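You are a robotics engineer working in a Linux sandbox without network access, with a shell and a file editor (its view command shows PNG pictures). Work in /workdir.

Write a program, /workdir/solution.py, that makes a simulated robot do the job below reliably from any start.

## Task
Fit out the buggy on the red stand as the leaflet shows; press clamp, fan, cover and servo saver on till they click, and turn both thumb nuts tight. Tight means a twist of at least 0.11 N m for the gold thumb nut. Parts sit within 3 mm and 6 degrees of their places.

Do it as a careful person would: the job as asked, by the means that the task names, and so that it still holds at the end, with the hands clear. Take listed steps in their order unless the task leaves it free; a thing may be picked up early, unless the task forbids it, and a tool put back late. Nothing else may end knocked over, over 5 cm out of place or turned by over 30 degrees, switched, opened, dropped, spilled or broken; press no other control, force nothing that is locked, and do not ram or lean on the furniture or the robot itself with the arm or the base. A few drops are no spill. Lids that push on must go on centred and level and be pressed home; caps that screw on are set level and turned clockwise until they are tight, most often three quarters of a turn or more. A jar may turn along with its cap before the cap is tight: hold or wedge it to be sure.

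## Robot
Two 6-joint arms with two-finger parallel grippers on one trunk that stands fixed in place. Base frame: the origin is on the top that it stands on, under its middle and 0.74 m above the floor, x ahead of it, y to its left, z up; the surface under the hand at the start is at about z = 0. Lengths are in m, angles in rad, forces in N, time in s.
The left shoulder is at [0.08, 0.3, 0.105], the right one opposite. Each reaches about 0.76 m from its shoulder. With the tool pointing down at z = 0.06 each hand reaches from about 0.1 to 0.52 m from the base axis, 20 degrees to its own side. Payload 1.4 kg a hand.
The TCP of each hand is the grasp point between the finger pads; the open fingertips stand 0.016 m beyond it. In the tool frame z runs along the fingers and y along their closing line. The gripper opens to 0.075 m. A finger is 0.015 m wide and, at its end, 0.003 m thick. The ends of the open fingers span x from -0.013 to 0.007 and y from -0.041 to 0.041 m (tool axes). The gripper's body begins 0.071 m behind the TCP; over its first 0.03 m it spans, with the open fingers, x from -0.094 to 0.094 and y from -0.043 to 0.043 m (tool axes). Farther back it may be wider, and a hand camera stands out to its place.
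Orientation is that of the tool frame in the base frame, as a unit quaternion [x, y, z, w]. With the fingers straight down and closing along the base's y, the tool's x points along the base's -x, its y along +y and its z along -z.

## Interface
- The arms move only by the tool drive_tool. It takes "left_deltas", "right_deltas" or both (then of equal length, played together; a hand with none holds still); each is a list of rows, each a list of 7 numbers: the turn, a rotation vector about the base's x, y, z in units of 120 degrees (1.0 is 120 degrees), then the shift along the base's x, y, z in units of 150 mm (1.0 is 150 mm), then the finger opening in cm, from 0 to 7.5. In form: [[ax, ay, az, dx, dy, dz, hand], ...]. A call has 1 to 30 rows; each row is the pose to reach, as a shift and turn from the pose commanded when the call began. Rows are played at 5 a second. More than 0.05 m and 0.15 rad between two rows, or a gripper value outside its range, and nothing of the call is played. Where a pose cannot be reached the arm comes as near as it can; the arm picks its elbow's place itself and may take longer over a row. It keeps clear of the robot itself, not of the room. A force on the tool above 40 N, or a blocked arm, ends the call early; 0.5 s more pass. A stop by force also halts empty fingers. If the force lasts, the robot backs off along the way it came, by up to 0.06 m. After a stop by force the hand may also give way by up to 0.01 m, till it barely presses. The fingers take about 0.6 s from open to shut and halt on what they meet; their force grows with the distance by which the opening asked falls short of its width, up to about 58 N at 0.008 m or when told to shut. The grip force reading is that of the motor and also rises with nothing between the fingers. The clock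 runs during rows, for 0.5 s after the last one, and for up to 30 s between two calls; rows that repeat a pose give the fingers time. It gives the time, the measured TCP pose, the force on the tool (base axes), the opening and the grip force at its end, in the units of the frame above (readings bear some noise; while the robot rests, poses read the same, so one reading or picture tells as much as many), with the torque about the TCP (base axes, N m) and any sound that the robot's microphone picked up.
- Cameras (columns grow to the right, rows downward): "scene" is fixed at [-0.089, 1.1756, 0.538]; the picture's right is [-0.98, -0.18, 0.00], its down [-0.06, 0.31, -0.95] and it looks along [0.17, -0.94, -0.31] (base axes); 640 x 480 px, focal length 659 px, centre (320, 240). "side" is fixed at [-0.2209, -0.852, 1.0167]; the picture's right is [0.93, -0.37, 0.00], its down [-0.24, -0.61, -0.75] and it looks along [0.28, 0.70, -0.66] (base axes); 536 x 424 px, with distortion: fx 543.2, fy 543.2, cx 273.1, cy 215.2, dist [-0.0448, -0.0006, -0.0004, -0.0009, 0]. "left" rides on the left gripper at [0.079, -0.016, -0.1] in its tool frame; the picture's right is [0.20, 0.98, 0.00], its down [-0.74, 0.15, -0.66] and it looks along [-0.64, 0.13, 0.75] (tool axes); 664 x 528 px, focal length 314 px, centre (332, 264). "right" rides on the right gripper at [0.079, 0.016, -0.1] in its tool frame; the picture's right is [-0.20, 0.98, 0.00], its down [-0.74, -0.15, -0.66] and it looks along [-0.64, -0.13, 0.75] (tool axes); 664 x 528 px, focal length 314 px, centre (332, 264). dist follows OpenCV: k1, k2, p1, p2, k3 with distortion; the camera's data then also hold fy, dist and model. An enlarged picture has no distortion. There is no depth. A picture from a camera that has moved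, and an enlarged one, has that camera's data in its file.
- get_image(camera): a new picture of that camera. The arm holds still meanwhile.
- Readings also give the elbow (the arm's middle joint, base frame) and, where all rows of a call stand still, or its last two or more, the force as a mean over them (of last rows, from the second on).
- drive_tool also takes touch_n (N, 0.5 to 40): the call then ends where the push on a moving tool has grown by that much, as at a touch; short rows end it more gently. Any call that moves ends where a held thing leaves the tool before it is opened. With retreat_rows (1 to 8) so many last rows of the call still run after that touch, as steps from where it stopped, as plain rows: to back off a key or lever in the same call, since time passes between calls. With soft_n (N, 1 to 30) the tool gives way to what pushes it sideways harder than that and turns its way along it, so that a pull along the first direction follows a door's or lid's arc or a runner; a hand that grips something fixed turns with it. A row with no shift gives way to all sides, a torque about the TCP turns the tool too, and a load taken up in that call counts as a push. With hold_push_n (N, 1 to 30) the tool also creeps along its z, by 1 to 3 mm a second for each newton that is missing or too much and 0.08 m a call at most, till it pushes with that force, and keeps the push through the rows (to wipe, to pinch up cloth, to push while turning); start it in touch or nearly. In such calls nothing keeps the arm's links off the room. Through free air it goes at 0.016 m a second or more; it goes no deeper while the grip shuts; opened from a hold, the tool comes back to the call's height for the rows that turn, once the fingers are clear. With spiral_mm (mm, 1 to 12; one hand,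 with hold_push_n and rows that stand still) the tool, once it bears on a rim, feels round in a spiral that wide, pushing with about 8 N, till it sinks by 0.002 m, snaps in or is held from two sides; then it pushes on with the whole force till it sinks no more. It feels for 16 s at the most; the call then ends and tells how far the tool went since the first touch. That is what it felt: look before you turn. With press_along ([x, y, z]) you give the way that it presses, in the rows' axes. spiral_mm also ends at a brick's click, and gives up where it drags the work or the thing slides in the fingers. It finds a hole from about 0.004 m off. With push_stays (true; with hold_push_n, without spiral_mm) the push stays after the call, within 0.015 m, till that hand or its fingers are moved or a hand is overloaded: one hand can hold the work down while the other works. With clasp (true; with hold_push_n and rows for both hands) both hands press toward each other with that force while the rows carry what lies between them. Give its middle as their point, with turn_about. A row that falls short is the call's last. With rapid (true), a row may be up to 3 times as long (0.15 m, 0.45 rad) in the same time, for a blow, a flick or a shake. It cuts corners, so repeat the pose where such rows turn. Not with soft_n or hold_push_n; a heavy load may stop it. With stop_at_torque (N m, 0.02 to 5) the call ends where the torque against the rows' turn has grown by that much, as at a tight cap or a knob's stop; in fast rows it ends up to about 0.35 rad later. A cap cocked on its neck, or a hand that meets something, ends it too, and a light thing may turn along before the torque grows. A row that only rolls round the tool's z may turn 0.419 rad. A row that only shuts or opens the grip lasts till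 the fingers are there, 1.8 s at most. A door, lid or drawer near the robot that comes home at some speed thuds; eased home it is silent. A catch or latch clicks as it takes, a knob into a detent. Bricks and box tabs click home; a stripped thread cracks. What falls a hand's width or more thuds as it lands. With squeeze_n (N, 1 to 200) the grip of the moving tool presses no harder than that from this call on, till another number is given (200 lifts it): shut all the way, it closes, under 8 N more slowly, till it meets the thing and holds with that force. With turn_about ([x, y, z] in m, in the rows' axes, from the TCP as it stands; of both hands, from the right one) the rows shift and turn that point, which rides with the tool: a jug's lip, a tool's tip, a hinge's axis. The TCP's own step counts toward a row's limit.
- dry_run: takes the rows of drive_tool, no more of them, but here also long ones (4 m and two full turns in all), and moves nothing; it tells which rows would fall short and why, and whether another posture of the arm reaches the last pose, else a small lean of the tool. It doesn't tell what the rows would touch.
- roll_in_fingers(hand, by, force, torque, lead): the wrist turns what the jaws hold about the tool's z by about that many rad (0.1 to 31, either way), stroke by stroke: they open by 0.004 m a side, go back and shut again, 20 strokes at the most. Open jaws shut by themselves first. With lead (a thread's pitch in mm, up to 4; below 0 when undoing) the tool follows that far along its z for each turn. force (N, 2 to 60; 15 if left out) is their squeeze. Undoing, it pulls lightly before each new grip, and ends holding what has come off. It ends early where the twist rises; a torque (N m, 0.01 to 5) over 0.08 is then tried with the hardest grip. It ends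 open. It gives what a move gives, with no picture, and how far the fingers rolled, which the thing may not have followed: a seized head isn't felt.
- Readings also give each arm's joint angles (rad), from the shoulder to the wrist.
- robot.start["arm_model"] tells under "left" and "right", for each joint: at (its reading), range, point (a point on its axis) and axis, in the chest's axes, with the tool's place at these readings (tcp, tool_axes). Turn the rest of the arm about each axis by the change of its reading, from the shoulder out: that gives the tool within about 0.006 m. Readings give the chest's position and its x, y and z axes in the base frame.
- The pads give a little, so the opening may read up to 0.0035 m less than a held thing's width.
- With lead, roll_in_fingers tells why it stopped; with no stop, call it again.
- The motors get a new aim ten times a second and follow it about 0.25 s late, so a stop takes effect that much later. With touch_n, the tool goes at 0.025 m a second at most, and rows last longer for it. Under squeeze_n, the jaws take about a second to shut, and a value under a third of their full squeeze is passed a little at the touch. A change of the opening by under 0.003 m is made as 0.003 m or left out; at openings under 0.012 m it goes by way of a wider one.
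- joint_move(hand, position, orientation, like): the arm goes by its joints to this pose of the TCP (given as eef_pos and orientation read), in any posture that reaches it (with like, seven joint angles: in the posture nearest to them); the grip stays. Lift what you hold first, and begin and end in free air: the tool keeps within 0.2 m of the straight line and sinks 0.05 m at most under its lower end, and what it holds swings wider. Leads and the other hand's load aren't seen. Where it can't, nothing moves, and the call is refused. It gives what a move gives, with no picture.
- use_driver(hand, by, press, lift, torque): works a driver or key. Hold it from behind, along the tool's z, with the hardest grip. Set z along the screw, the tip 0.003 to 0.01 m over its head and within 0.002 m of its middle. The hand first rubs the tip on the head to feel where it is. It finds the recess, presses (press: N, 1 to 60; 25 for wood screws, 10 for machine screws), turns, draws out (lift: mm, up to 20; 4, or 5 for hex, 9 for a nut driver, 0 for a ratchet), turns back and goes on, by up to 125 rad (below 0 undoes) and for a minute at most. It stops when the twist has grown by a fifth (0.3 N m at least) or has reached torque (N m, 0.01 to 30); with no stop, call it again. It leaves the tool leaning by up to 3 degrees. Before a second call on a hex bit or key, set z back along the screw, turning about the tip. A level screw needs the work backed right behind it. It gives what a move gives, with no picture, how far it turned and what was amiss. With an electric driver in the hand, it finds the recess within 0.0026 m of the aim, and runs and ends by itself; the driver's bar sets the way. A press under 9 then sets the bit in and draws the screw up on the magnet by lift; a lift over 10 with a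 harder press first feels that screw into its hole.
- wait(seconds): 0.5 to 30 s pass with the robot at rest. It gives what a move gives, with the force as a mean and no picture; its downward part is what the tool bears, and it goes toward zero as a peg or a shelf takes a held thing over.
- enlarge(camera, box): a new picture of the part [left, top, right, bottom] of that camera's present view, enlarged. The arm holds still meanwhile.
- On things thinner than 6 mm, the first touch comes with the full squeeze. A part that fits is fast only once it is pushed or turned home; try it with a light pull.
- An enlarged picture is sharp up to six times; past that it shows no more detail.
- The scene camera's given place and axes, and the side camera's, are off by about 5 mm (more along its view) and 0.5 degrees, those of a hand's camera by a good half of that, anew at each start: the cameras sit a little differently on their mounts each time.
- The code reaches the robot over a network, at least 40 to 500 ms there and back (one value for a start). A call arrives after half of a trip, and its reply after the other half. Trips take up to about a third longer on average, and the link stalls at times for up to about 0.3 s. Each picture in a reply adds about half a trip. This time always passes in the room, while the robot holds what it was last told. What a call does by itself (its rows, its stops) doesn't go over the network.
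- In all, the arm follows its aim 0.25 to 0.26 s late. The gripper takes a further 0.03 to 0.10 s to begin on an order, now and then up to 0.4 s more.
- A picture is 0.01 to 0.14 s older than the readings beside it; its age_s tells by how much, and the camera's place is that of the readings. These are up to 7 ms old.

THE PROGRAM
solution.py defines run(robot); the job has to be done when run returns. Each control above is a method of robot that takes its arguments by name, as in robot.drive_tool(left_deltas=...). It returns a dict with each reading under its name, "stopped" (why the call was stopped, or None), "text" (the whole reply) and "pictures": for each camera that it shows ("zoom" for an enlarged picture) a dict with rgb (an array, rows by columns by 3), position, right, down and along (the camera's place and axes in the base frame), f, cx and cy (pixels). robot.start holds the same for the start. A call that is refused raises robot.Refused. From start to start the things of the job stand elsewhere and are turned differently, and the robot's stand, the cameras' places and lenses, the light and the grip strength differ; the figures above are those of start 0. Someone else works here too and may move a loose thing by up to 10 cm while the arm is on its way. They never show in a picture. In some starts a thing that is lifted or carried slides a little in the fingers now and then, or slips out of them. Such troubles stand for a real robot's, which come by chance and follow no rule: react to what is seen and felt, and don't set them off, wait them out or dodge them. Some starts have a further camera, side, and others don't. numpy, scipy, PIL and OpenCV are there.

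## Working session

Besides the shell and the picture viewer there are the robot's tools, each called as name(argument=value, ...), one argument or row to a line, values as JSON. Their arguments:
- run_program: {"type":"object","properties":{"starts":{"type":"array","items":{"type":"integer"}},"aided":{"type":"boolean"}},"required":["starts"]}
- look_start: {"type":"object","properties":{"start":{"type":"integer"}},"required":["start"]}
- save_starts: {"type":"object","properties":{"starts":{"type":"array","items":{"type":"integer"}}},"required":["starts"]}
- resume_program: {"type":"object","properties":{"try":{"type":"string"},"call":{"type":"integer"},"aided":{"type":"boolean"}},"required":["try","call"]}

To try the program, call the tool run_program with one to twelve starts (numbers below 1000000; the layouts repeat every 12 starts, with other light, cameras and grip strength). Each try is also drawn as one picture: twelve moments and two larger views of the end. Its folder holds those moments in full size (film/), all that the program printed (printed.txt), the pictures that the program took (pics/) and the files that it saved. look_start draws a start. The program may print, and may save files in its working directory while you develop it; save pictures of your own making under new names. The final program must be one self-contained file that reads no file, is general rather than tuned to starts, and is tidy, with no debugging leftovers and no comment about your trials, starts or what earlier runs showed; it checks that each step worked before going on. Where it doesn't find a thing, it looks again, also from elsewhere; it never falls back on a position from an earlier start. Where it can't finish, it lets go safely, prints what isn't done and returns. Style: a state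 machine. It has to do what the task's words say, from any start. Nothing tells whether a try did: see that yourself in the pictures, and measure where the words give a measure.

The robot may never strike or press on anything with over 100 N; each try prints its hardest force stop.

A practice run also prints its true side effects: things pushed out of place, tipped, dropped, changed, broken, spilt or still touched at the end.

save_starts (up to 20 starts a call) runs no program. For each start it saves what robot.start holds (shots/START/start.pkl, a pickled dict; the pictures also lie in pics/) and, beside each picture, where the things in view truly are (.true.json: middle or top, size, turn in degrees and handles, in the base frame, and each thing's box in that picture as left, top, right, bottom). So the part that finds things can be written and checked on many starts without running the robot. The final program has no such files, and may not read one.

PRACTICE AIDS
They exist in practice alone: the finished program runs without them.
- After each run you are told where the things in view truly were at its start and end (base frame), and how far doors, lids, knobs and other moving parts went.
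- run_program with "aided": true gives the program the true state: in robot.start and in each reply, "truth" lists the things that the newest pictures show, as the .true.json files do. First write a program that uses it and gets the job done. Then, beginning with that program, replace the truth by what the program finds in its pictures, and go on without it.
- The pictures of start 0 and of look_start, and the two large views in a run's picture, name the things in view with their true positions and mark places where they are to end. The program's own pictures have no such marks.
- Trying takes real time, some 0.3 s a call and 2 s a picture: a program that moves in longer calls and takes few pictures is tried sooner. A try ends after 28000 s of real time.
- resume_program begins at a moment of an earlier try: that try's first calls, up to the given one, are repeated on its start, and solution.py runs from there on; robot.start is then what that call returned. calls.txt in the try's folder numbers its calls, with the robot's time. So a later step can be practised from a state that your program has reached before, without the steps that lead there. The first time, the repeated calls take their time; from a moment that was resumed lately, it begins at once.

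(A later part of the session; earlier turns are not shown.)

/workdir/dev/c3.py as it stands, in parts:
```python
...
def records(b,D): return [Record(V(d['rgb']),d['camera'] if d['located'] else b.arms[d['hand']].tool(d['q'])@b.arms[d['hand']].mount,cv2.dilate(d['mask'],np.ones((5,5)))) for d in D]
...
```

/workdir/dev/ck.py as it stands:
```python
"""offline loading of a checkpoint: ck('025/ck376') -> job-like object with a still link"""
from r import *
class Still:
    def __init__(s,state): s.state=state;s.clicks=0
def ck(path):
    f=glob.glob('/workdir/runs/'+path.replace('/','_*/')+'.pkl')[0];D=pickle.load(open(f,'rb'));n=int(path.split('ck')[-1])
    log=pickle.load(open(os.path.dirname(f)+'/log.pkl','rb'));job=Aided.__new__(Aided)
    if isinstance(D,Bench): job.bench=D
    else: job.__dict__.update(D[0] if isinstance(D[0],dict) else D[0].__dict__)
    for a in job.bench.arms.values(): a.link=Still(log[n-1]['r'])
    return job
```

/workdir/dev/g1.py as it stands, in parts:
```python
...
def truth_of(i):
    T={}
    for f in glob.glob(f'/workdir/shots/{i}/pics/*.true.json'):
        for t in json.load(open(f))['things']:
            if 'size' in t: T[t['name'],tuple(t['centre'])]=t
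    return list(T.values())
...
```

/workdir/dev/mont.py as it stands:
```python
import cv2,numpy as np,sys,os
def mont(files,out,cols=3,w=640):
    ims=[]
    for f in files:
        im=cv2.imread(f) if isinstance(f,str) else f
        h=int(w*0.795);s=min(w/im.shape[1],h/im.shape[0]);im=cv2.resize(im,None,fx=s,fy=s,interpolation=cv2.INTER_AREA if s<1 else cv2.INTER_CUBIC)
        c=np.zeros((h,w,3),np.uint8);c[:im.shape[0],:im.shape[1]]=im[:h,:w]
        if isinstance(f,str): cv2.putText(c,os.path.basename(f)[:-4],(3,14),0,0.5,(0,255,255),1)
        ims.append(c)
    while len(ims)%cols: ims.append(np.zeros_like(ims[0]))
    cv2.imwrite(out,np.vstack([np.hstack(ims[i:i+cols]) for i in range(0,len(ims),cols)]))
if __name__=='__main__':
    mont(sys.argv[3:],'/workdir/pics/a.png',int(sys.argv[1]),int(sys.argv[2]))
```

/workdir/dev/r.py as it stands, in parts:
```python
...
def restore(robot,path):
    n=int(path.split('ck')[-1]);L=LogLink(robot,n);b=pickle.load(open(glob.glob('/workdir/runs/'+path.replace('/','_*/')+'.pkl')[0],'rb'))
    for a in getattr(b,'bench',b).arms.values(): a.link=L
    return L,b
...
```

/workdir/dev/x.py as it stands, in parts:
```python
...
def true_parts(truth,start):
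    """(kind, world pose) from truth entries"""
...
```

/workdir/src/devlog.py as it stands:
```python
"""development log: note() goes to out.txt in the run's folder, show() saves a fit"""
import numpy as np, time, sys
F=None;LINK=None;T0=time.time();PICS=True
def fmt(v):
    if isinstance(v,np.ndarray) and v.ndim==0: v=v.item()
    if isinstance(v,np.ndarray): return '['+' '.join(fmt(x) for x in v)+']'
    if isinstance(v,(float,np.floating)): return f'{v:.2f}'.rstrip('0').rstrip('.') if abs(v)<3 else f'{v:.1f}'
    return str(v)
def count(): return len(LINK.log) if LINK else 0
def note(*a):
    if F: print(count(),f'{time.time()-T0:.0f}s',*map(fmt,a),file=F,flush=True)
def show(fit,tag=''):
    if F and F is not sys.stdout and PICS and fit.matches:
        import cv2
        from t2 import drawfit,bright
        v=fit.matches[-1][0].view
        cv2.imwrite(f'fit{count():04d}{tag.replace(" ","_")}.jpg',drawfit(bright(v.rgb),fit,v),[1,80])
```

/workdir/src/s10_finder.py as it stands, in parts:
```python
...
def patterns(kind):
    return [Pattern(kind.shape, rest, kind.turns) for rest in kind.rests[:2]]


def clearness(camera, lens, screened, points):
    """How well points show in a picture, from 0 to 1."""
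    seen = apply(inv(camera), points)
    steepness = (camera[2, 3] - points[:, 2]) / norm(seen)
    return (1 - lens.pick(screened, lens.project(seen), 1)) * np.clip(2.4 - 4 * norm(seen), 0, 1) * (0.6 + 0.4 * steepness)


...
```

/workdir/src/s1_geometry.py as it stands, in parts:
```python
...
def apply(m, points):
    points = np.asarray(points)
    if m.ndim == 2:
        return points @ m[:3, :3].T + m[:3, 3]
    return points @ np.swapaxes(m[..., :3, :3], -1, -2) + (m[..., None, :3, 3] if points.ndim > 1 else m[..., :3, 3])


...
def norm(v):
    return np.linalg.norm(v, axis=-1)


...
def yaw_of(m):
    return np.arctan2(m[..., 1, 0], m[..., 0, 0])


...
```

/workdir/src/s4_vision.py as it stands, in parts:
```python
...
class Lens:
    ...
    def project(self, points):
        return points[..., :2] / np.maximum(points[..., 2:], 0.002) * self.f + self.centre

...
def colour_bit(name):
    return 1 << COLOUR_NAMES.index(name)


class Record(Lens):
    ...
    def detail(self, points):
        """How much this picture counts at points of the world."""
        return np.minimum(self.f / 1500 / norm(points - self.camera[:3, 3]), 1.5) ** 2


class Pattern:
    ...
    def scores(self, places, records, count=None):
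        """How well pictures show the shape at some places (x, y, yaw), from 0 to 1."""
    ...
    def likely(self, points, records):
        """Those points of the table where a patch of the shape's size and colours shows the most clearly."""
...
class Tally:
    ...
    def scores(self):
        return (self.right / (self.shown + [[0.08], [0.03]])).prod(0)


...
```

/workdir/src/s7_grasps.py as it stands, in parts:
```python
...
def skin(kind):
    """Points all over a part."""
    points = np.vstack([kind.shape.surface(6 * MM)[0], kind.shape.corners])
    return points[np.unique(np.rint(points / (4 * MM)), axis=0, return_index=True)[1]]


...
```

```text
truly, parts that move: front right buggy wheel turns from 0 (shut) to 360 (open) degrees: -0 at the start, -0 to -0 on the way, -0 at the end; front left buggy wheel turns from 0 (shut) to 360 (open) degrees: -0 at the start, -0 to -0 on the way, -0 at the end; rear right buggy wheel turns from 0 (shut) to 360 (open) degrees: -0 at the start, -0 to -0 on the way, -0 at the end; rear left buggy wheel turns from 0 (shut) to 360 (open) degrees: -0 at the start, -0 to -0 on the way, -0 at the end; brown spares carton left bottom flap turns from 90 (shut) to 0 (open) degrees: 0 at the start, 0 to 0 on the way, 0 at the end; brown spares carton front bottom flap turns from 90 (shut) to 0 (open) degrees: 0 at the start, 0 to 0 on the way, 0 at the end; brown spares carton left wall turns from 90 (shut) to 0 (open) degrees: 2 at the start, 2 to 2 on the way, 2 at the end; brown spares carton back bottom flap turns from 90 (shut) to 0 (open) degrees: 0 at the start, 0 to 0 on the way, 0 at the end

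start 31: the program ran to its end; ended at 772 s after 218 calls; force stops 0; side effects: none; picture: runs/034_start31/film.png
truly, at the start (base frame, m): silver buggy motor middle [0.359, 0.091, 0.018], turned 157.0 degrees; orange speed controller middle [0.081, 0.531, 0.012], turned 8.0 degrees; purple receiver middle [0.217, 0.322, 0.008], turned 81.0 degrees; red banded servo middle [0.454, 0.617, 0.021], turned -88.0 degrees; long stick pack middle [0.204, 0.087, 0.012], turned 1.0 degrees; blue battery strap middle [0.365, 0.015, 0.007], turned -6.0 degrees; red finned motor clamp middle [0.509, 0.189, 0.013], turned 132.0 degrees; black cooling fan middle [0.453, 0.311, 0.006], turned 99.0 degrees; clear receiver cover middle [0.554, 0.563, 0.01], turned 123.0 degrees; white servo saver middle [0.384, 0.179, 0.006], turned -169.0 degrees; gold thumb nut middle [0.287, 0.453, 0.006], turned -101.0 degrees; gold thumb nut middle [0.45, 0.227, 0.006], turned 0.0 degrees; buggy chassis middle [0.32, 0.304, 0.076], turned -90.0 degrees; brown spares carton left top flap middle [0.414, -0.285, 0.008], turned to 0.0 degrees (shut 90.0, open 0.0); brown spares carton front top flap middle [0.418, -0.315, 0.002], turned to 0.0 degrees (shut 90.0, open 0.0); brown spares carton left wall middle [0.332, -0.285, 0.008], turned to 2.0 degrees (shut 90.0, open 0.0)
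truly, at the end (base frame, m): silver buggy motor middle [0.359, 0.091, 0.018], turned 157.0 degrees; orange speed controller middle [0.081, 0.531, 0.012], turned 8.0 degrees; purple receiver middle [0.217, 0.322, 0.008], turned 81.0 degrees; red banded servo middle [0.454, 0.617, 0.021], turned -88.0 degrees; long stick pack middle [0.204, 0.087, 0.012], turned 1.0 degrees; blue battery strap middle [0.365, 0.015, 0.007], turned -6.0 degrees; red finned motor clamp middle [0.509, 0.189, 0.013], turned 132.0 degrees; black cooling fan middle [0.453, 0.311, 0.006], turned 99.0 degrees; clear receiver cover middle [0.554, 0.563, 0.01], turned 123.0 degrees; white servo saver middle [0.384, 0.179, 0.006], turned -169.0 degrees; gold thumb nut middle [0.287, 0.453, 0.006], turned -101.0 degrees; gold thumb nut middle [0.45, 0.227, 0.006], turned 0.0 degrees; boxed motor middle [0.245, -0.07, 0.02], turned -90.0 degrees; boxed shocks middle [0.342, -0.07, 0.011], turned -90.0 degrees; boxed servo middle [0.242, -0.148, 0.013], turned -90.0 degrees; boxed pinions middle [0.325, -0.148, 0.01], turned -90.0 degrees
truly, parts that move: brown spares carton left top flap turns from 90 (shut) to 0 (open) degrees: 0 at the start, 0 to 0 on the way, 0 at the end; brown spares carton front top flap turns from 90 (shut) to 0 (open) degrees: 0 at the start, 0 to 0 on the way, 0 at the end; brown spares carton left wall turns from 90 (shut) to 0 (open) degrees: 2 at the start, 2 to 2 on the way, 2 at the end; rear right buggy wheel turns from 0 (shut) to 360 (open) degrees: -0 at the start, -0 to -0 on the way, -0 at the end; front right buggy wheel turns from 0 (shut) to 360 (open) degrees: -0 at the start, -0 to -0 on the way, -0 at the end; rear left buggy wheel turns from 0 (shut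) to 360 (open) degrees: -0 at the start, -0 to -0 on the way, -0 at the end; front left buggy wheel turns from 0 (shut) to 360 (open) degrees: -0 at the start, -0 to -0 on the way, -0 at the end; brown spares carton back bottom flap turns from 90 (shut) to 0 (open) degrees: 0 at the start, 0 to 0 on the way, 0 at the end

start 32: the program did not end by itself; ended at 70 s after 28 calls; force stops 0; side effects: none; picture: runs/034_start32/film.png
truly, at the start (base frame, m): silver buggy motor middle [0.438, -0.06, 0.018], turned 67.0 degrees; orange speed controller middle [0.424, 0.298, 0.012], turned 41.0 degrees; purple receiver middle [0.434, 0.372, 0.008], turned -144.0 degrees; red banded servo middle [0.464, 0.083, 0.021], turned 83.0 degrees; long stick pack middle [0.34, -0.095, 0.012], turned -70.0 degrees; blue battery strap middle [0.187, -0.148, 0.007], turned -19.0 degrees; red finned motor clamp middle [0.529, -0.171, 0.013], turned -120.0 degrees; black cooling fan middle [0.119, 0.233, 0.006], turned -172.0 degrees; clear receiver cover middle [0.177, -0.053, 0.01], turned 113.0 degrees; white servo saver middle [0.434, 0.227, 0.006], turned -6.0 degrees; gold thumb nut middle [0.225, 0.103, 0.006], turned -11.0 degrees; gold thumb nut middle [0.327, -0.193, 0.006], turned -87.0 degrees; front right buggy wheel middle [0.407, 0.225, 0.062], turned to -0.0 degrees (shut 0.0, open 360.0); club address label middle [0.5, -0.308, 0.075], turned -90.0 degrees; boxed bearings middle [0.392, -0.348, 0.012], turned -90.0 degrees; boxed shocks middle [0.342, -0.27, 0.011], turned -90.0 degrees
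truly, at the end (base frame, m): silver buggy motor middle [0.438, -0.06, 0.018], turned 67.0 degrees; orange speed controller middle [0.424, 0.298, 0.012], turned 41.0 degrees; purple receiver middle [0.434, 0.372, 0.008], turned -144.0 degrees; red banded servo middle [0.464, 0.083, 0.021], turned 83.0 degrees; long stick pack middle [0.34, -0.095, 0.012], turned -70.0 degrees; blue battery strap middle [0.187, -0.148, 0.007], turned -19.0 degrees; red finned motor clamp middle [0.529, -0.171, 0.013], turned -120.0 degrees; black cooling fan middle [0.119, 0.233, 0.006], turned -172.0 degrees; clear receiver cover middle [0.177, -0.053, 0.01], turned 113.0 degrees; white servo saver middle [0.434, 0.227, 0.006], turned -6.0 degrees; gold thumb nut middle [0.225, 0.103, 0.006], turned -11.0 degrees; gold thumb nut middle [0.327, -0.193, 0.006], turned -87.0 degrees; rear left buggy wheel middle [0.233, -0.035, 0.062], turned to -0.0 degrees (shut 0.0, open 360.0); buggy chassis middle [0.32, 0.104, 0.076], turned -90.0 degrees; rear right buggy wheel middle [0.407, -0.035, 0.062], turned to -0.0 degrees (shut 0.0, open 360.0); front left buggy wheel middle [0.233, 0.225, 0.062], turned to -0.0 degrees (shut 0.0, open 360.0)
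truly, parts that move: front right buggy wheel turns from 0 (shut) to 360 (open) degrees: -0 at the start, -0 to -0 on the way, -0 at the end; front left buggy wheel turns from 0 (shut) to 360 (open) degrees: -0 at the start, -0 to -0 on the way, -0 at the end; rear right buggy wheel turns from 0 (shut) to 360 (open) degrees: -0 at the start, -0 to -0 on the way, -0 at the end; rear left buggy wheel turns from 0 (shut) to 360 (open) degrees: -0 at the start, -0 to -0 on the way, -0 at the end; brown spares carton left bottom flap turns from 90 (shut) to 0 (open) degrees: 0 at the start, 0 to 0 on the way, 0 at the end; brown spares carton left wall turns from 90 (shut) to 0 (open) degrees: 2 at the start, 2 to 2 on the way, 2 at the end

start 33: the program did not end by itself; ended at 315 s after 95 calls; force stops 0; side effects: none; picture: runs/034_start33/film.png
truly, at the start (base frame, m): silver buggy motor middle [0.415, -0.186, 0.018], turned 94.0 degrees; orange speed controller middle [0.355, 0.242, 0.012], turned 103.0 degrees; purple receiver middle [0.254, 0.342, 0.008], turned -19.0 degrees; red banded servo middle [0.074, 0.143, 0.021], turned -156.0 degrees; long stick pack middle [0.132, -0.009, 0.012], turned 101.0 degrees; blue battery strap middle [0.151, -0.179, 0.007], turned -14.0 degrees; red finned motor clamp middle [0.396, -0.059, 0.013], turned 95.0 degrees; black cooling fan middle [0.432, 0.25, 0.006], turned 71.0 degrees; clear receiver cover middle [0.211, 0.205, 0.01], turned -8.0 degrees; white servo saver middle [0.139, 0.202, 0.006], turned -157.0 degrees; gold thumb nut middle [0.285, -0.163, 0.006], turned -4.0 degrees; gold thumb nut middle [0.015, 0.088, 0.006], turned -146.0 degrees; club address label middle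 [0.45, -0.358, 0.075], turned -90.0 degrees; label feeder middle [0.476, -0.358, 0.038], turned -90.0 degrees; front right buggy wheel middle [0.357, 0.175, 0.062], turned to -0.0 degrees (shut 0.0, open 360.0); boxed shocks middle [0.292, -0.32, 0.011], turned -90.0 degrees
truly, at the end (base frame, m): silver buggy motor middle [0.415, -0.186, 0.018], turned 94.0 degrees; orange speed controller middle [0.355, 0.242, 0.012], turned 103.0 degrees; purple receiver middle [0.254, 0.342, 0.008], turned -19.0 degrees; red banded servo middle [0.074, 0.143, 0.021], turned -156.0 degrees; long stick pack middle [0.132, -0.009, 0.012], turned 101.0 degrees; blue battery strap middle [0.151, -0.179, 0.007], turned -14.0 degrees; red finned motor clamp middle [0.396, -0.059, 0.013], turned 95.0 degrees; black cooling fan middle [0.432, 0.25, 0.006], turned 71.0 degrees; clear receiver cover middle [0.211, 0.205, 0.01], turned -8.0 degrees; white servo saver middle [0.139, 0.202, 0.006], turned -157.0 degrees; gold thumb nut middle [0.285, -0.163, 0.006], turned -4.0 degrees; gold thumb nut middle [0.015, 0.088, 0.006], turned -146.0 degrees; front left buggy wheel middle [0.183, 0.175, 0.062], turned to -0.0 degrees (shut 0.0, open 360.0); buggy chassis middle [0.27, 0.054, 0.076], turned -90.0 degrees; rear left buggy wheel middle [0.183, -0.085, 0.062], turned to -0.0 degrees (shut 0.0, open 360.0); front right buggy wheel middle [0.357, 0.175, 0.062], turned to -0.0 degrees (shut 0.0, open 360.0)
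truly, parts that move: front right buggy wheel turns from 0 (shut) to 360 (open) degrees: -0 at the start, -0 to -0 on the way, -0 at the end; front left buggy wheel turns from 0 (shut) to 360 (open) degrees: -0 at the start, -0 to -0 on the way, -0 at the end; rear right buggy wheel turns from 0 (shut) to 360 (open) degrees: -0 at the start, -0 to -0 on the way, -0 at the end; rear left buggy wheel turns from 0 (shut) to 360 (open) degrees: -0 at the start, -0 to -0 on the way, -0 at the end; brown spares carton left bottom flap turns from 90 (shut) to 0 (open) degrees: 0 at the start, 0 to 0 on the way, 0 at the end; brown spares carton left wall turns from 90 (shut) to 0 (open) degrees: 2 at the start, 2 to 2 on the way, 2 at the end; brown spares carton front bottom flap turns from 90 (shut) to 0 (open) degrees: 0 at the start, 0 to 0 on the way, 0 at the end

start 34: the program ran to its end; ended at 411 s after 125 calls; force stops 0; side effects: none; picture: runs/034_start34/film.png
truly, at the start (base frame, m): silver buggy motor middle [0.412, -0.019, 0.018], turned 138.0 degrees; orange speed controller middle [0.307, 0.222, 0.012], turned 135.0 degrees; purple receiver middle [0.121, 0.122, 0.008], turned 110.0 degrees; red banded servo middle [0.146, 0.234, 0.021], turned -151.0 degrees; long stick pack middle [0.186, -0.159, 0.012], turned -15.0 degrees; blue battery strap middle [0.191, -0.226, 0.007], turned 1.0 degrees; red finned motor clamp middle [0.39, -0.151, 0.013], turned 117.0 degrees; black cooling fan middle [0.352, 0.289, 0.006], turned 177.0 degrees; clear receiver cover middle [0.116, -0.006, 0.01], turned -91.0 degrees; white servo saver middle [0.178, 0.024, 0.006], turned -27.0 degrees; gold thumb nut middle [0.298, 0.284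, 0.006], turned 53.0 degrees; gold thumb nut middle [0.364, -0.3, 0.006], turned 135.0 degrees; club address label middle [0.45, -0.358, 0.075], turned -90.0 degrees; label feeder middle [0.476, -0.358, 0.038], turned -90.0 degrees; front right buggy wheel middle [0.357, 0.175, 0.062], turned to -0.0 degrees (shut 0.0, open 360.0); boxed shocks middle [0.292, -0.32, 0.011], turned -90.0 degrees
truly, at the end (base frame, m): silver buggy motor middle [0.412, -0.019, 0.018], turned 138.0 degrees; orange speed controller middle [0.307, 0.222, 0.012], turned 135.0 degrees; purple receiver middle [0.121, 0.122, 0.008], turned 110.0 degrees; red banded servo middle [0.146, 0.234, 0.021], turned -151.0 degrees; long stick pack middle [0.186, -0.159, 0.012], turned -15.0 degrees; blue battery strap middle [0.191, -0.226, 0.007], turned 1.0 degrees; red finned motor clamp middle [0.39, -0.151, 0.013], turned 117.0 degrees; black cooling fan middle [0.352, 0.289, 0.006], turned 177.0 degrees; clear receiver cover middle [0.116, -0.006, 0.01], turned -91.0 degrees; white servo saver middle [0.178, 0.024, 0.006], turned -27.0 degrees; gold thumb nut middle [0.298, 0.284, 0.006], turned 53.0 degrees; gold thumb nut middle [0.364, -0.3, 0.006], turned 135.0 degrees; front left buggy wheel middle [0.183, 0.175, 0.062], turned to -0.0 degrees (shut 0.0, open 360.0); front right buggy wheel middle [0.357, 0.175, 0.062], turned to -0.0 degrees (shut 0.0, open 360.0); buggy chassis middle [0.27, 0.054, 0.076], turned -90.0 degrees; brown spares carton left bottom flap middle [0.2, -0.535, 0.008], turned to 0.0 degrees (shut 90.0, open 0.0)
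truly, parts that move: front right buggy wheel turns from 0 (shut) to 360 (open) degrees: -0 at the start, -0 to -0 on the way, -0 at the end; front left buggy wheel turns from 0 (shut) to 360 (open) degrees: -0 at the start, -0 to -0 on the way, -0 at the end; rear right buggy wheel turns from 0 (shut) to 360 (open) degrees: -0 at the start, -0 to -0 on the way, -0 at the end; rear left buggy wheel turns from 0 (shut) to 360 (open) degrees: -0 at the start, -0 to -0 on the way, -0 at the end; brown spares carton left bottom flap turns from 90 (shut) to 0 (open) degrees: 0 at the start, 0 to 0 on the way, 0 at the end; brown spares carton left wall turns from 90 (shut) to 0 (open) degrees: 2 at the start, 2 to 2 on the way, 2 at the end; brown spares carton front bottom flap turns from 90 (shut) to 0 (open) degrees: 0 at the start, 0 to 0 on the way, 0 at the end

start 35: the program ran to its end; ended at 505 s after 139 calls; force stops 0; side effects: none; picture: runs/034_start35/film.png
truly, at the start (base frame, m): silver buggy motor middle [0.269, -0.157, 0.018], turned -8.0 degrees; orange speed controller middle [0.31, -0.077, 0.012], turned 32.0 degrees; purple receiver middle [0.428, 0.025, 0.008], turned 163.0 degrees; red banded servo middle [0.185, 0.246, 0.021], turned -100.0 degrees; long stick pack middle [0.117, -0.137, 0.012], turned -33.0 degrees; blue battery strap middle [0.368, -0.269, 0.007], turned 89.0 degrees; red finned motor clamp middle [0.448, -0.23, 0.013], turned 95.0 degrees; black cooling fan middle [0.272, 0.206, 0.006], turned -175.0 degrees; clear receiver cover middle [0.162, 0.324, 0.01], turned -164.0 degrees; white servo saver middle [0.37, -0.011, 0.006], turned 55.0 degrees; gold thumb nut middle [0.378, 0.317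, 0.006], turned -20.0 degrees; gold thumb nut middle [0.384, -0.087, 0.006], turned 109.0 degrees; club address label middle [0.45, -0.358, 0.075], turned -90.0 degrees; label feeder middle [0.476, -0.358, 0.038], turned -90.0 degrees; front right buggy wheel middle [0.357, 0.175, 0.062], turned to -0.0 degrees (shut 0.0, open 360.0); boxed shocks middle [0.292, -0.32, 0.011], turned -90.0 degrees
truly, at the end (base frame, m): silver buggy motor middle [0.269, -0.157, 0.018], turned -8.0 degrees; orange speed controller middle [0.31, -0.077, 0.012], turned 32.0 degrees; purple receiver middle [0.428, 0.025, 0.008], turned 163.0 degrees; red banded servo middle [0.185, 0.246, 0.021], turned -100.0 degrees; long stick pack middle [0.117, -0.137, 0.012], turned -33.0 degrees; blue battery strap middle [0.368, -0.269, 0.007], turned 89.0 degrees; red finned motor clamp middle [0.448, -0.23, 0.013], turned 95.0 degrees; black cooling fan middle [0.272, 0.206, 0.006], turned -175.0 degrees; clear receiver cover middle [0.162, 0.324, 0.01], turned -164.0 degrees; white servo saver middle [0.37, -0.011, 0.006], turned 55.0 degrees; gold thumb nut middle [0.378, 0.317, 0.006], turned -20.0 degrees; gold thumb nut middle [0.384, -0.087, 0.006], turned 109.0 degrees; front left buggy wheel middle [0.183, 0.175, 0.062], turned to -0.0 degrees (shut 0.0, open 360.0); front right buggy wheel middle [0.357, 0.175, 0.062], turned to -0.0 degrees (shut 0.0, open 360.0); buggy chassis middle [0.27, 0.054, 0.076], turned -90.0 degrees; brown spares carton left bottom flap middle [0.2, -0.535, 0.008], turned to 0.0 degrees (shut 90.0, open 0.0)
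truly, parts that move: front right buggy wheel turns from 0 (shut) to 360 (open) degrees: -0 at the start, -0 to -0 on the way, -0 at the end; front left buggy wheel turns from 0 (shut) to 360 (open) degrees: -0 at the start, -0 to -0 on the way, -0 at the end; rear right buggy wheel turns from 0 (shut) to 360 (open) degrees: -0 at the start, -0 to -0 on the way, -0 at the end; rear left buggy wheel turns from 0 (shut) to 360 (open) degrees: -0 at the start, -0 to -0 on the way, -0 at the end; brown spares carton left bottom flap turns from 90 (shut) to 0 (open) degrees: 0 at the start, 0 to 0 on the way, 0 at the end; brown spares carton left wall turns from 90 (shut) to 0 (open) degrees: 2 at the start, 2 to 2 on the way, 2 at the end; brown spares carton front bottom flap turns from 90 (shut) to 0 (open) degrees: 0 at the start, 0 to 0 on the way, 0 at the end
```

```bash
cd /workdir; for s in 26 27 32 33; do echo == $s; tail -3 runs/034_start$s/printed.txt | cut -c1-300; tail -2 runs/034_start$s/out.txt | cut -c1-150; done; dmesg 2>/dev/null | tail -3; cat /sys/fs/cgroup/memory.max /sys/fs/cgroup/memory.events 2>/dev/null; free -m; for s in 24 37 28 29 30 31 34 35; do echo == $s $(grep -E "missing|CHECK|TROUBLE|Error" runs/034_start$s/out.txt | cut -c1-70 | tr '\n' ';' | cut -c1-420); done
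```

```text
== 26
6 71s buggy left 0.89 1431 [2.64 2.21 6.1 -2.38 -29.1 24.1]
10 93s buggy left 0.83 1793 [-1.24 -3.8 1.82 -15.0 7.0 -1.15]
== 27
98 710s identified 0.45 motor
98 710s guess speed controller 0.57 [11.1 114.9]
== 32
25 188s buggy right 0.77 1719 [-2.55 0.2 1.59 -5.2 -8.7 -34.1]
28 207s buggy right 0.79 1793 [1.56 1.07 4.7 11.6 -2.7 1.7]
== 33
92 683s guess thumb nut 0.65 [-255.8 42.6]
95 702s buggy left 0.78 143 [-0.66 -0.13 -0.71 2.66 1.44 11.0]
               total        used        free      shared  buff/cache   available
Mem:            3984         386        3382          13         439        3598
Swap:              0           0           0
== 24 114 817s missing ['receiver', 'thumb nut'];121 870s missing ['receiver', 'thumb nut'];136 930s missing ['receiver', 'thumb nut'];148 995s missing ['receiver', 'thumb nut'];164 1043s missing [];165 1045s CHECKPOINT choose 0;
== 37 102 771s missing ['pack'];112 848s missing [];113 851s CHECKPOINT choose 0;
== 28 119 882s missing ['clamp'];132 944s missing ['clamp'];156 1047s missing ['clamp'];167 1081s missing [];168 1083s CHECKPOINT choose 0;
== 29 101 753s missing ['pack', 'thumb nut'];109 811s missing ['pack', 'thumb nut'];127 908s missing ['pack'];144 982s missing ['pack'];168 1063s missing ['pack'];197 1145s missing ['pack'];217 1196s missing ['pack'];237 1238s missing ['pack'];258 1290s missing ['pack'];278 1339s missing ['pack'];297 1386s missing ['pack'];298 1387s CHECKPOINT give_up 0;
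== 30 120 864s missing [];121 866s CHECKPOINT choose 0;
== 31 114 789s missing ['servo'];122 839s missing ['servo'];129 882s missing ['servo'];137 915s missing ['servo'];147 964s missing ['servo'];159 1003s missing ['servo'];172 1040s missing ['servo'];181 1072s missing ['servo'];195 1110s missing ['servo'];206 1142s missing ['servo'];217 1170s missing ['servo'];218 1170s CHECKPOINT give_up 0;
== 34 114 852s missing ['servo'];124 905s missing [];125 907s CHECKPOINT choose 0;
== 35 111 799s missing ['clamp', 'servo', 'pack'];122 912s missing ['clamp', 'servo'];138 986s missing [];139 987s CHECKPOINT choose 0;
```

```bash
cd /workdir; for a in "29 pack" "31 servo" "28 clamp" "35 clamp" "35 servo" "34 servo" "37 pack"; do set -- $a; echo "== $a: $(grep -E "guess $2 [0-9]|cand $2 |identified [0-9.]+ $2\$" runs/034_start$1/out.txt | sed -E 's/ [0-9]+s +/ /; s/identified/id/; s/guess/g/; s/cand/c/' | sed "s/ $2//" | head -14 | tr '\n' ';')"; done; grep -h "cand.* TRUE" runs/034*/out.txt | awk '{n[$4]++; s[$4]=s[$4]" "$5"/"$6} END{for(k in n) print k, s[k]}'; grep -h -A8 "FALSE" runs/034*/out.txt | grep -B1 identified | grep -c FALSE;  grep -h "cand.* FALSE" runs/034*/out.txt | awk '{v=sqrt($5)*$6; if(v>0.3) print $4,$5,$6,$7}' | tr '\n' ';'
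```

```text
== 29 pack: 123 g 0.32 [200.2 -385.5];127 c 0.22 0.09 700 FALSE;127 id 0.04;135 g 0.36 [45.5 -121.1];138 c 0.31 0.2 294 TURNED [12.0 14.9] 39;138 c 0.31 0.18 361 TURNED [15.1 5.2] 127;138 c 0.26 0.16 571 FALSE;138 c 0.24 0.12 516 FALSE;138 id 0.11;138 g 0.3 [-21.9 -73.7];141 g 0.26 [202.3 -377.9];152 g 0.37 [45.4 -121.6];156 c 0.33 0.16 339 TURNED [8.0 10.0] 48;156 c 0.3 0.36 555 TURNED [10.4 -4.2] 179;
== 31 servo: 144 g 0.23 [-93.0 -365.9];147 c 0.25 0.24 530 FALSE;147 c 0.24 0.27 534 FALSE;147 id 0.13;156 g 0.22 [-93.1 -365.7];159 c 0.2 0.16 529 FALSE;159 id 0.07;169 g 0.21 [-94.6 -365.6];172 c 0.25 0.21 404 FALSE;172 c 0.22 0.29 405 FALSE;172 id 0.14;178 g 0.2 [-93.5 -365.4];181 c 0.26 0.17 520 FALSE;181 c 0.25 0.23 516 FALSE;
== 28 clamp: 90 g 0.71 [104.9 -203.6];93 c 0.64 0.36 512 TURNED [-3.4 -6.2] 35;93 c 0.54 0.19 487 TURNED [-4.0 1.38] 101;93 c 0.54 0.12 317 TURNED [-8.4 15.1] 143;93 c 0.48 0.15 395 FALSE;93 id 0.29;119 c 0.48 0.25 375 FALSE;119 c 0.42 0.25 486 FALSE;119 c 0.41 0.31 499 FALSE;128 g 0.36 [-59.7 -342.4];132 c 0.29 0.1 448 FALSE;132 c 0.29 0.12 427 FALSE;132 c 0.25 0.13 335 FALSE;132 id 0.07;
== 35 clamp: 104 g 0.6 [173.3 -272.7];107 c 0.71 0.25 433 TURNED [-1.09 7.4] 90;107 c 0.6 0.31 392 TURNED [0.98 -1.61] 108;107 c 0.56 0.22 322 FALSE;107 c 0.53 0.15 497 FALSE;107 id 0.24;130 g 0.73 [174.2 -274.1];134 c 0.77 0.94 355 TRUE [-0.21 1.18] 0;134 c 0.62 0.16 500 TURNED [-1.5 -4.1] 103;134 c 0.59 0.21 353 TURNED [-2.92 -2.52] 83;134 c 0.55 0.16 446 TURNED [-1.18 1.46] 91;134 id 0.82;
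== 35 servo: 107 g 0.48 [-86.1 200.8];134 g 0.43 [-85.9 200.8];138 c 0.36 0.88 563 TRUE [0.24 -0.64] 0;138 c 0.29 0.59 573 TURNED [0.27 -0.65] 180;138 id 0.53;
== 34 servo: 121 g 0.51 [-123.3 189.1];124 c 0.38 0.92 529 TRUE [-0.41 0.08] 0;124 c 0.32 0.72 531 TURNED [-0.4 0.44] 180;124 id 0.57;
== 37 pack: 109 g 0.41 [-144.7 -103.9];112 c 0.61 0.79 664 TRUE [1.13 -1.72] 0;112 c 0.45 0.52 723 TURNED [0.88 -1.84] 180;112 id 0.62;
speed_controller  0.7/0.89 0.74/0.87 0.7/0.94 0.71/0.92 0.77/0.91 0.72/0.93 0.6/0.83 0.8/0.86 0.76/0.85
servo  0.49/0.92 0.47/0.81 0.41/0.95 0.52/0.84 0.38/0.92 0.36/0.88 0.62/0.95
fan  0.76/0.62 0.79/0.69 0.78/0.75 0.79/0.65 0.81/0.62 0.74/0.59 0.81/0.57 0.83/0.75 0.78/0.56 0.75/0.66
servo_saver  0.68/0.96 0.69/0.92 0.8/0.95 0.71/0.92 0.85/0.95 0.72/0.95 0.85/0.96 0.76/0.98
motor  0.81/0.73 0.72/0.54 0.77/0.58 0.67/0.51 0.7/0.63 0.72/0.81 0.77/0.82 0.71/0.61 0.74/0.74
pack  0.6/0.81 0.57/0.75 0.42/0.35 0.39/0.3 0.41/0.39 0.31/0.31 0.62/0.82 0.6/0.67 0.6/0.83 0.61/0.77 0.61/0.79
strap  0.95/0.98 0.91/0.98 0.9/0.98 0.9/0.95 0.88/0.98 0.92/0.97 0.83/0.84 0.89/0.97 0.85/0.98
thumb_nut  0.58/0.99 0.22/0.97 0.82/0.95 0.85/0.95 0.85/0.93 0.82/0.85 0.85/0.98 0.89/0.91 0.8/0.86 0.48/0.97 0.86/0.84 0.84/0.86 0.87/0.9 0.86/0.92 0.89/0.91 0.83/0.88 0.88/0.93 0.81/0.86 0.84/0.95
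receiver  0.69/0.88 0.78/0.98 0.83/0.9 0.73/0.97 0.56/0.97 0.63/0.88 0.8/0.97 0.78/0.97 0.8/0.94
clamp  0.8/0.97 0.67/0.57 0.87/0.9 0.88/0.99 0.82/0.98 0.75/0.94 0.77/0.94 0.73/0.91
cover  0.79/0.9 0.92/0.93 0.46/0.92 0.72/0.89 0.7/0.88 0.95/0.99 0.56/0.9 0.77/0.9 0.75/0.9 0.81/0.91
49
servo_saver 0.73 0.37 199;cover 0.65 0.52 347;servo_saver 0.7 0.39 172;servo_saver 0.76 0.38 179;strap 0.77 0.84 425;
```

```bash
cd /workdir; cat > dev/u2.py <<'E'
"""u2.py RUN/ckN KIND : the best views of a true part among the records, as colour classes, beside the pictures"""
from ck import *
from g1 import truth_of
from mont import mont
import json
job=ck(sys.argv[1]);F=job.finder;d=glob.glob('/workdir/runs/'+sys.argv[1].split('/')[0]+'*')[0];st=int(d.split('start')[-1])
kind=globals()[sys.argv[2]];W=[w for k,w in true_parts(truth_of(st%12),st) if k is kind][0];m=apply(W,kind.shape.middle)
P=patterns(kind)[0];pl=np.array([[m[0],m[1],yaw_of(W)]]);print('all',P.scores(pl,F.records),len(F.records),'likely',norm(P.likely(F.cells,F.records)-m*(1,1,0)).min())
pts=apply(W,skin(kind));sc=[clearness(r.camera,r,np.uint8(r.colours==0),pts).mean()*r.detail(m) for r in F.records]
ims=[]
for k in np.argsort(sc)[::-1][:5]:
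    r=F.records[k];c=r.project(apply(inv(r.camera),m));h=int(kind.shape.radius*1.8*r.f/norm(m-r.camera[:3,3]))
    im=np.full(r.colours.shape+(3,),(255,0,255),np.uint8);im[r.colours==0]=(0,90,0)
    for n in ('plate','black','label','band','white','wood'): im[r.colours&colour_bit(n)>0]=COLOURS[n][::-1]
    for p in r.project(apply(inv(r.camera),apply(W,kind.shape.corners))): cv2.circle(im,tuple(int(x) for x in p),1,(0,255,255),-1)
    ims.append(cv2.resize(cv2.getRectSubPix(im,(2*h,2*h),tuple(map(float,c))),(300,300),interpolation=0));print(k,round(sc[k],2),P.scores(pl,[r]))
cv2.imwrite(sys.argv[3],np.hstack(ims))
E
sed -i "s#f=glob.glob('/workdir/runs/'+path.replace('/','_\*/')+'.pkl')\[0\]#f=glob.glob('/workdir/runs/'+path.replace('/','*/')+'.pkl')[0]#" dev/ck.py; sed -i "s#path.replace('/','_\*/')#path.replace('/','*/')#g" dev/r.py; /usr/bin/time -f %MKB python dev/u2.py 034_start31/ck218 SERVO /tmp/a.png; python dev/u2.py 034_start29/ck298 PACK /tmp/b.png; python - <<'E'
import cv2,numpy as np
a=[cv2.resize(cv2.imread(f'/workdir/runs/{f}.jpg'),(375,298)) for f in ('034_start29/fit0138p','034_start29/fit0156p','034_start28/fit0093p','034_start35/fit0107p')]
cv2.imwrite('/workdir/pics/a.png',np.vstack([cv2.imread('/tmp/a.png'),cv2.imread('/tmp/b.png'),np.hstack(a)]))
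E
```

```text
all [0.2981] 100 likely 0.006874801069936234
60 0.45 [0.3541]
55 0.45 [0.3586]
77 0.43 [0.2033]
68 0.41 [0.3464]
59 0.41 [0.2677]bash: /usr/bin/time: No such file or directory
[ WARN:0@0.023] global loadsave.cpp:275 findDecoder imread_('/tmp/a.png'): can't open/read file: check file path/integrity
Traceback (most recent call last):
  File "<stdin>", line 3, in <module>
ValueError: all the input arrays must have same number of dimensions, but the array at index 0 has 2 dimension(s) and the array at index 1 has 3 dimension(s)
```

View /workdir/pics/a.png

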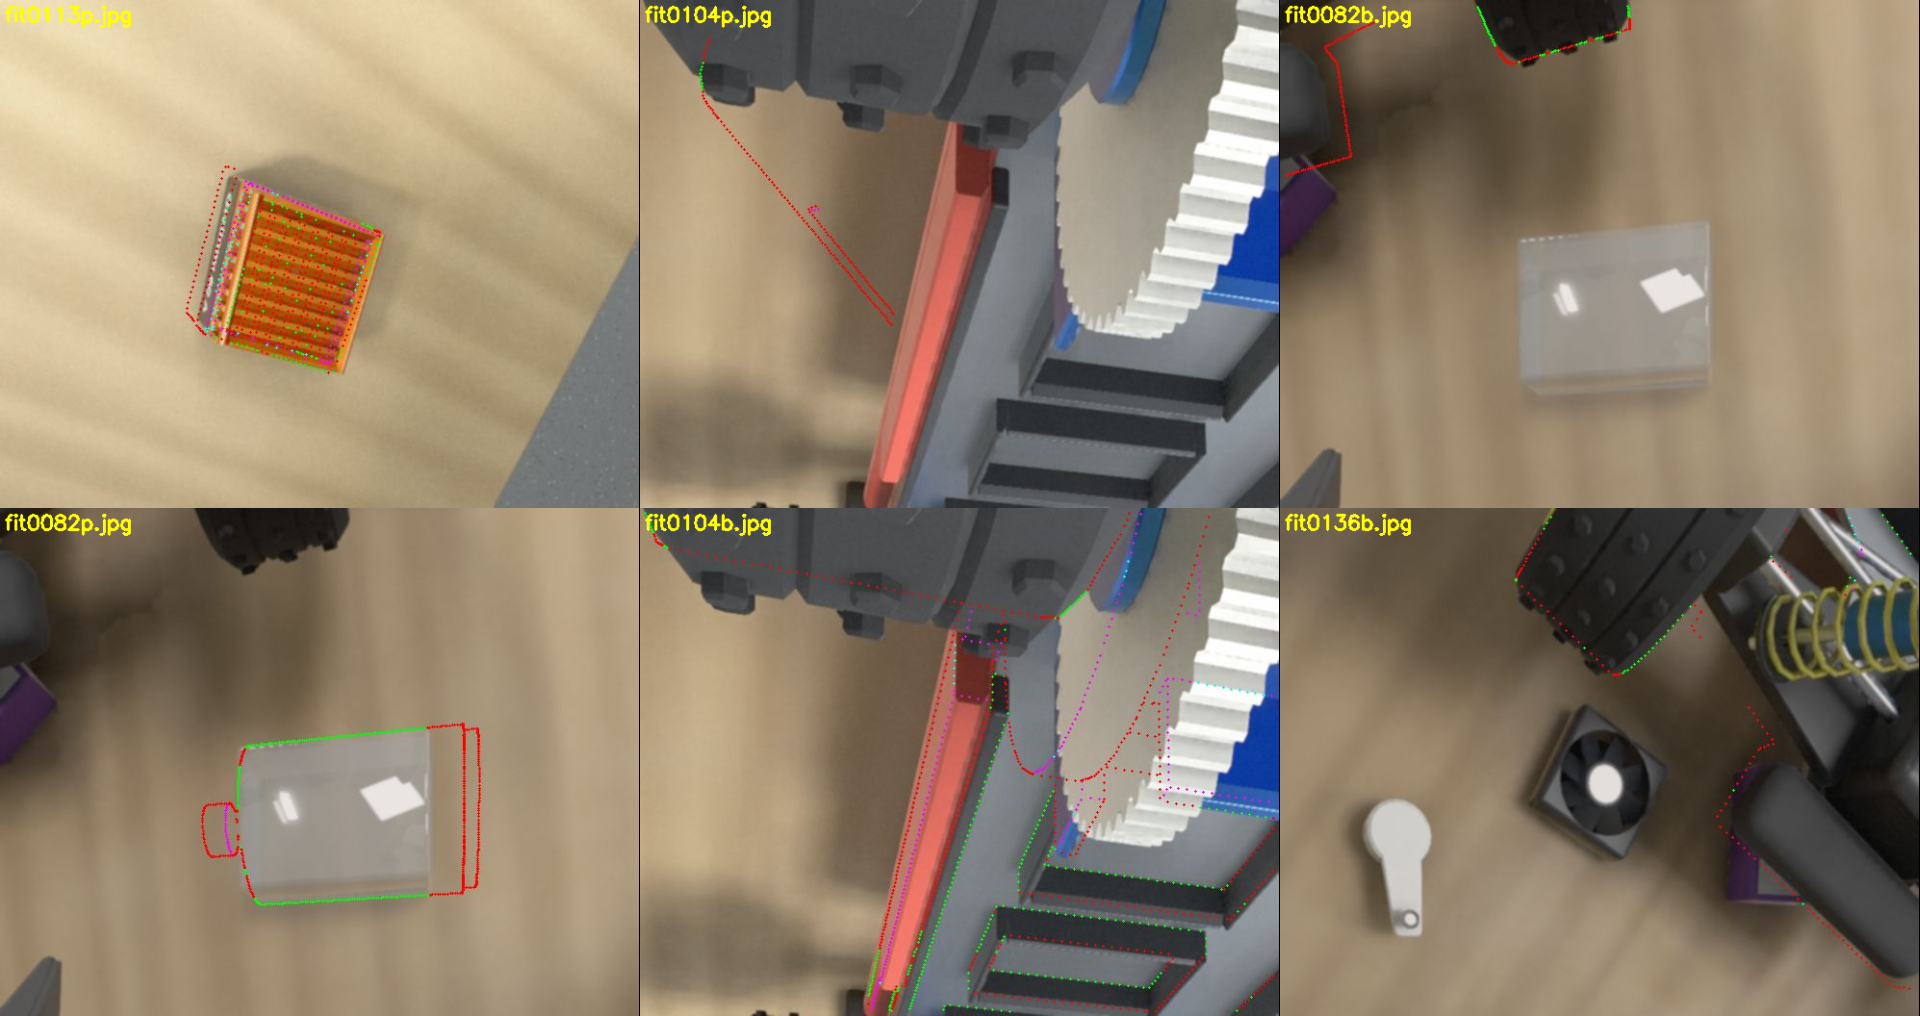

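```bash
cd /workdir; python dev/u2.py 034_start31/ck218 SERVO /tmp/a.png; python - <<'E'
import cv2,numpy as np
a=[cv2.resize(cv2.imread(f'/workdir/runs/{f}.jpg'),(375,298)) for f in ('034_start29/fit0138p','034_start29/fit0156p','034_start28/fit0093p','034_start35/fit0107p')]
cv2.imwrite('/workdir/pics/a.png',np.vstack([cv2.imread('/tmp/a.png'),cv2.imread('/tmp/b.png'),np.hstack(a)]))
E
```

```text
all [0.2448] 72 likely 0.09384833131920911
23 0.61 [0.1841]
20 0.35 [0.194]
15 0.31 [0.2277]
10 0.28 [0.1682]
27 0.26 [0.176]
```

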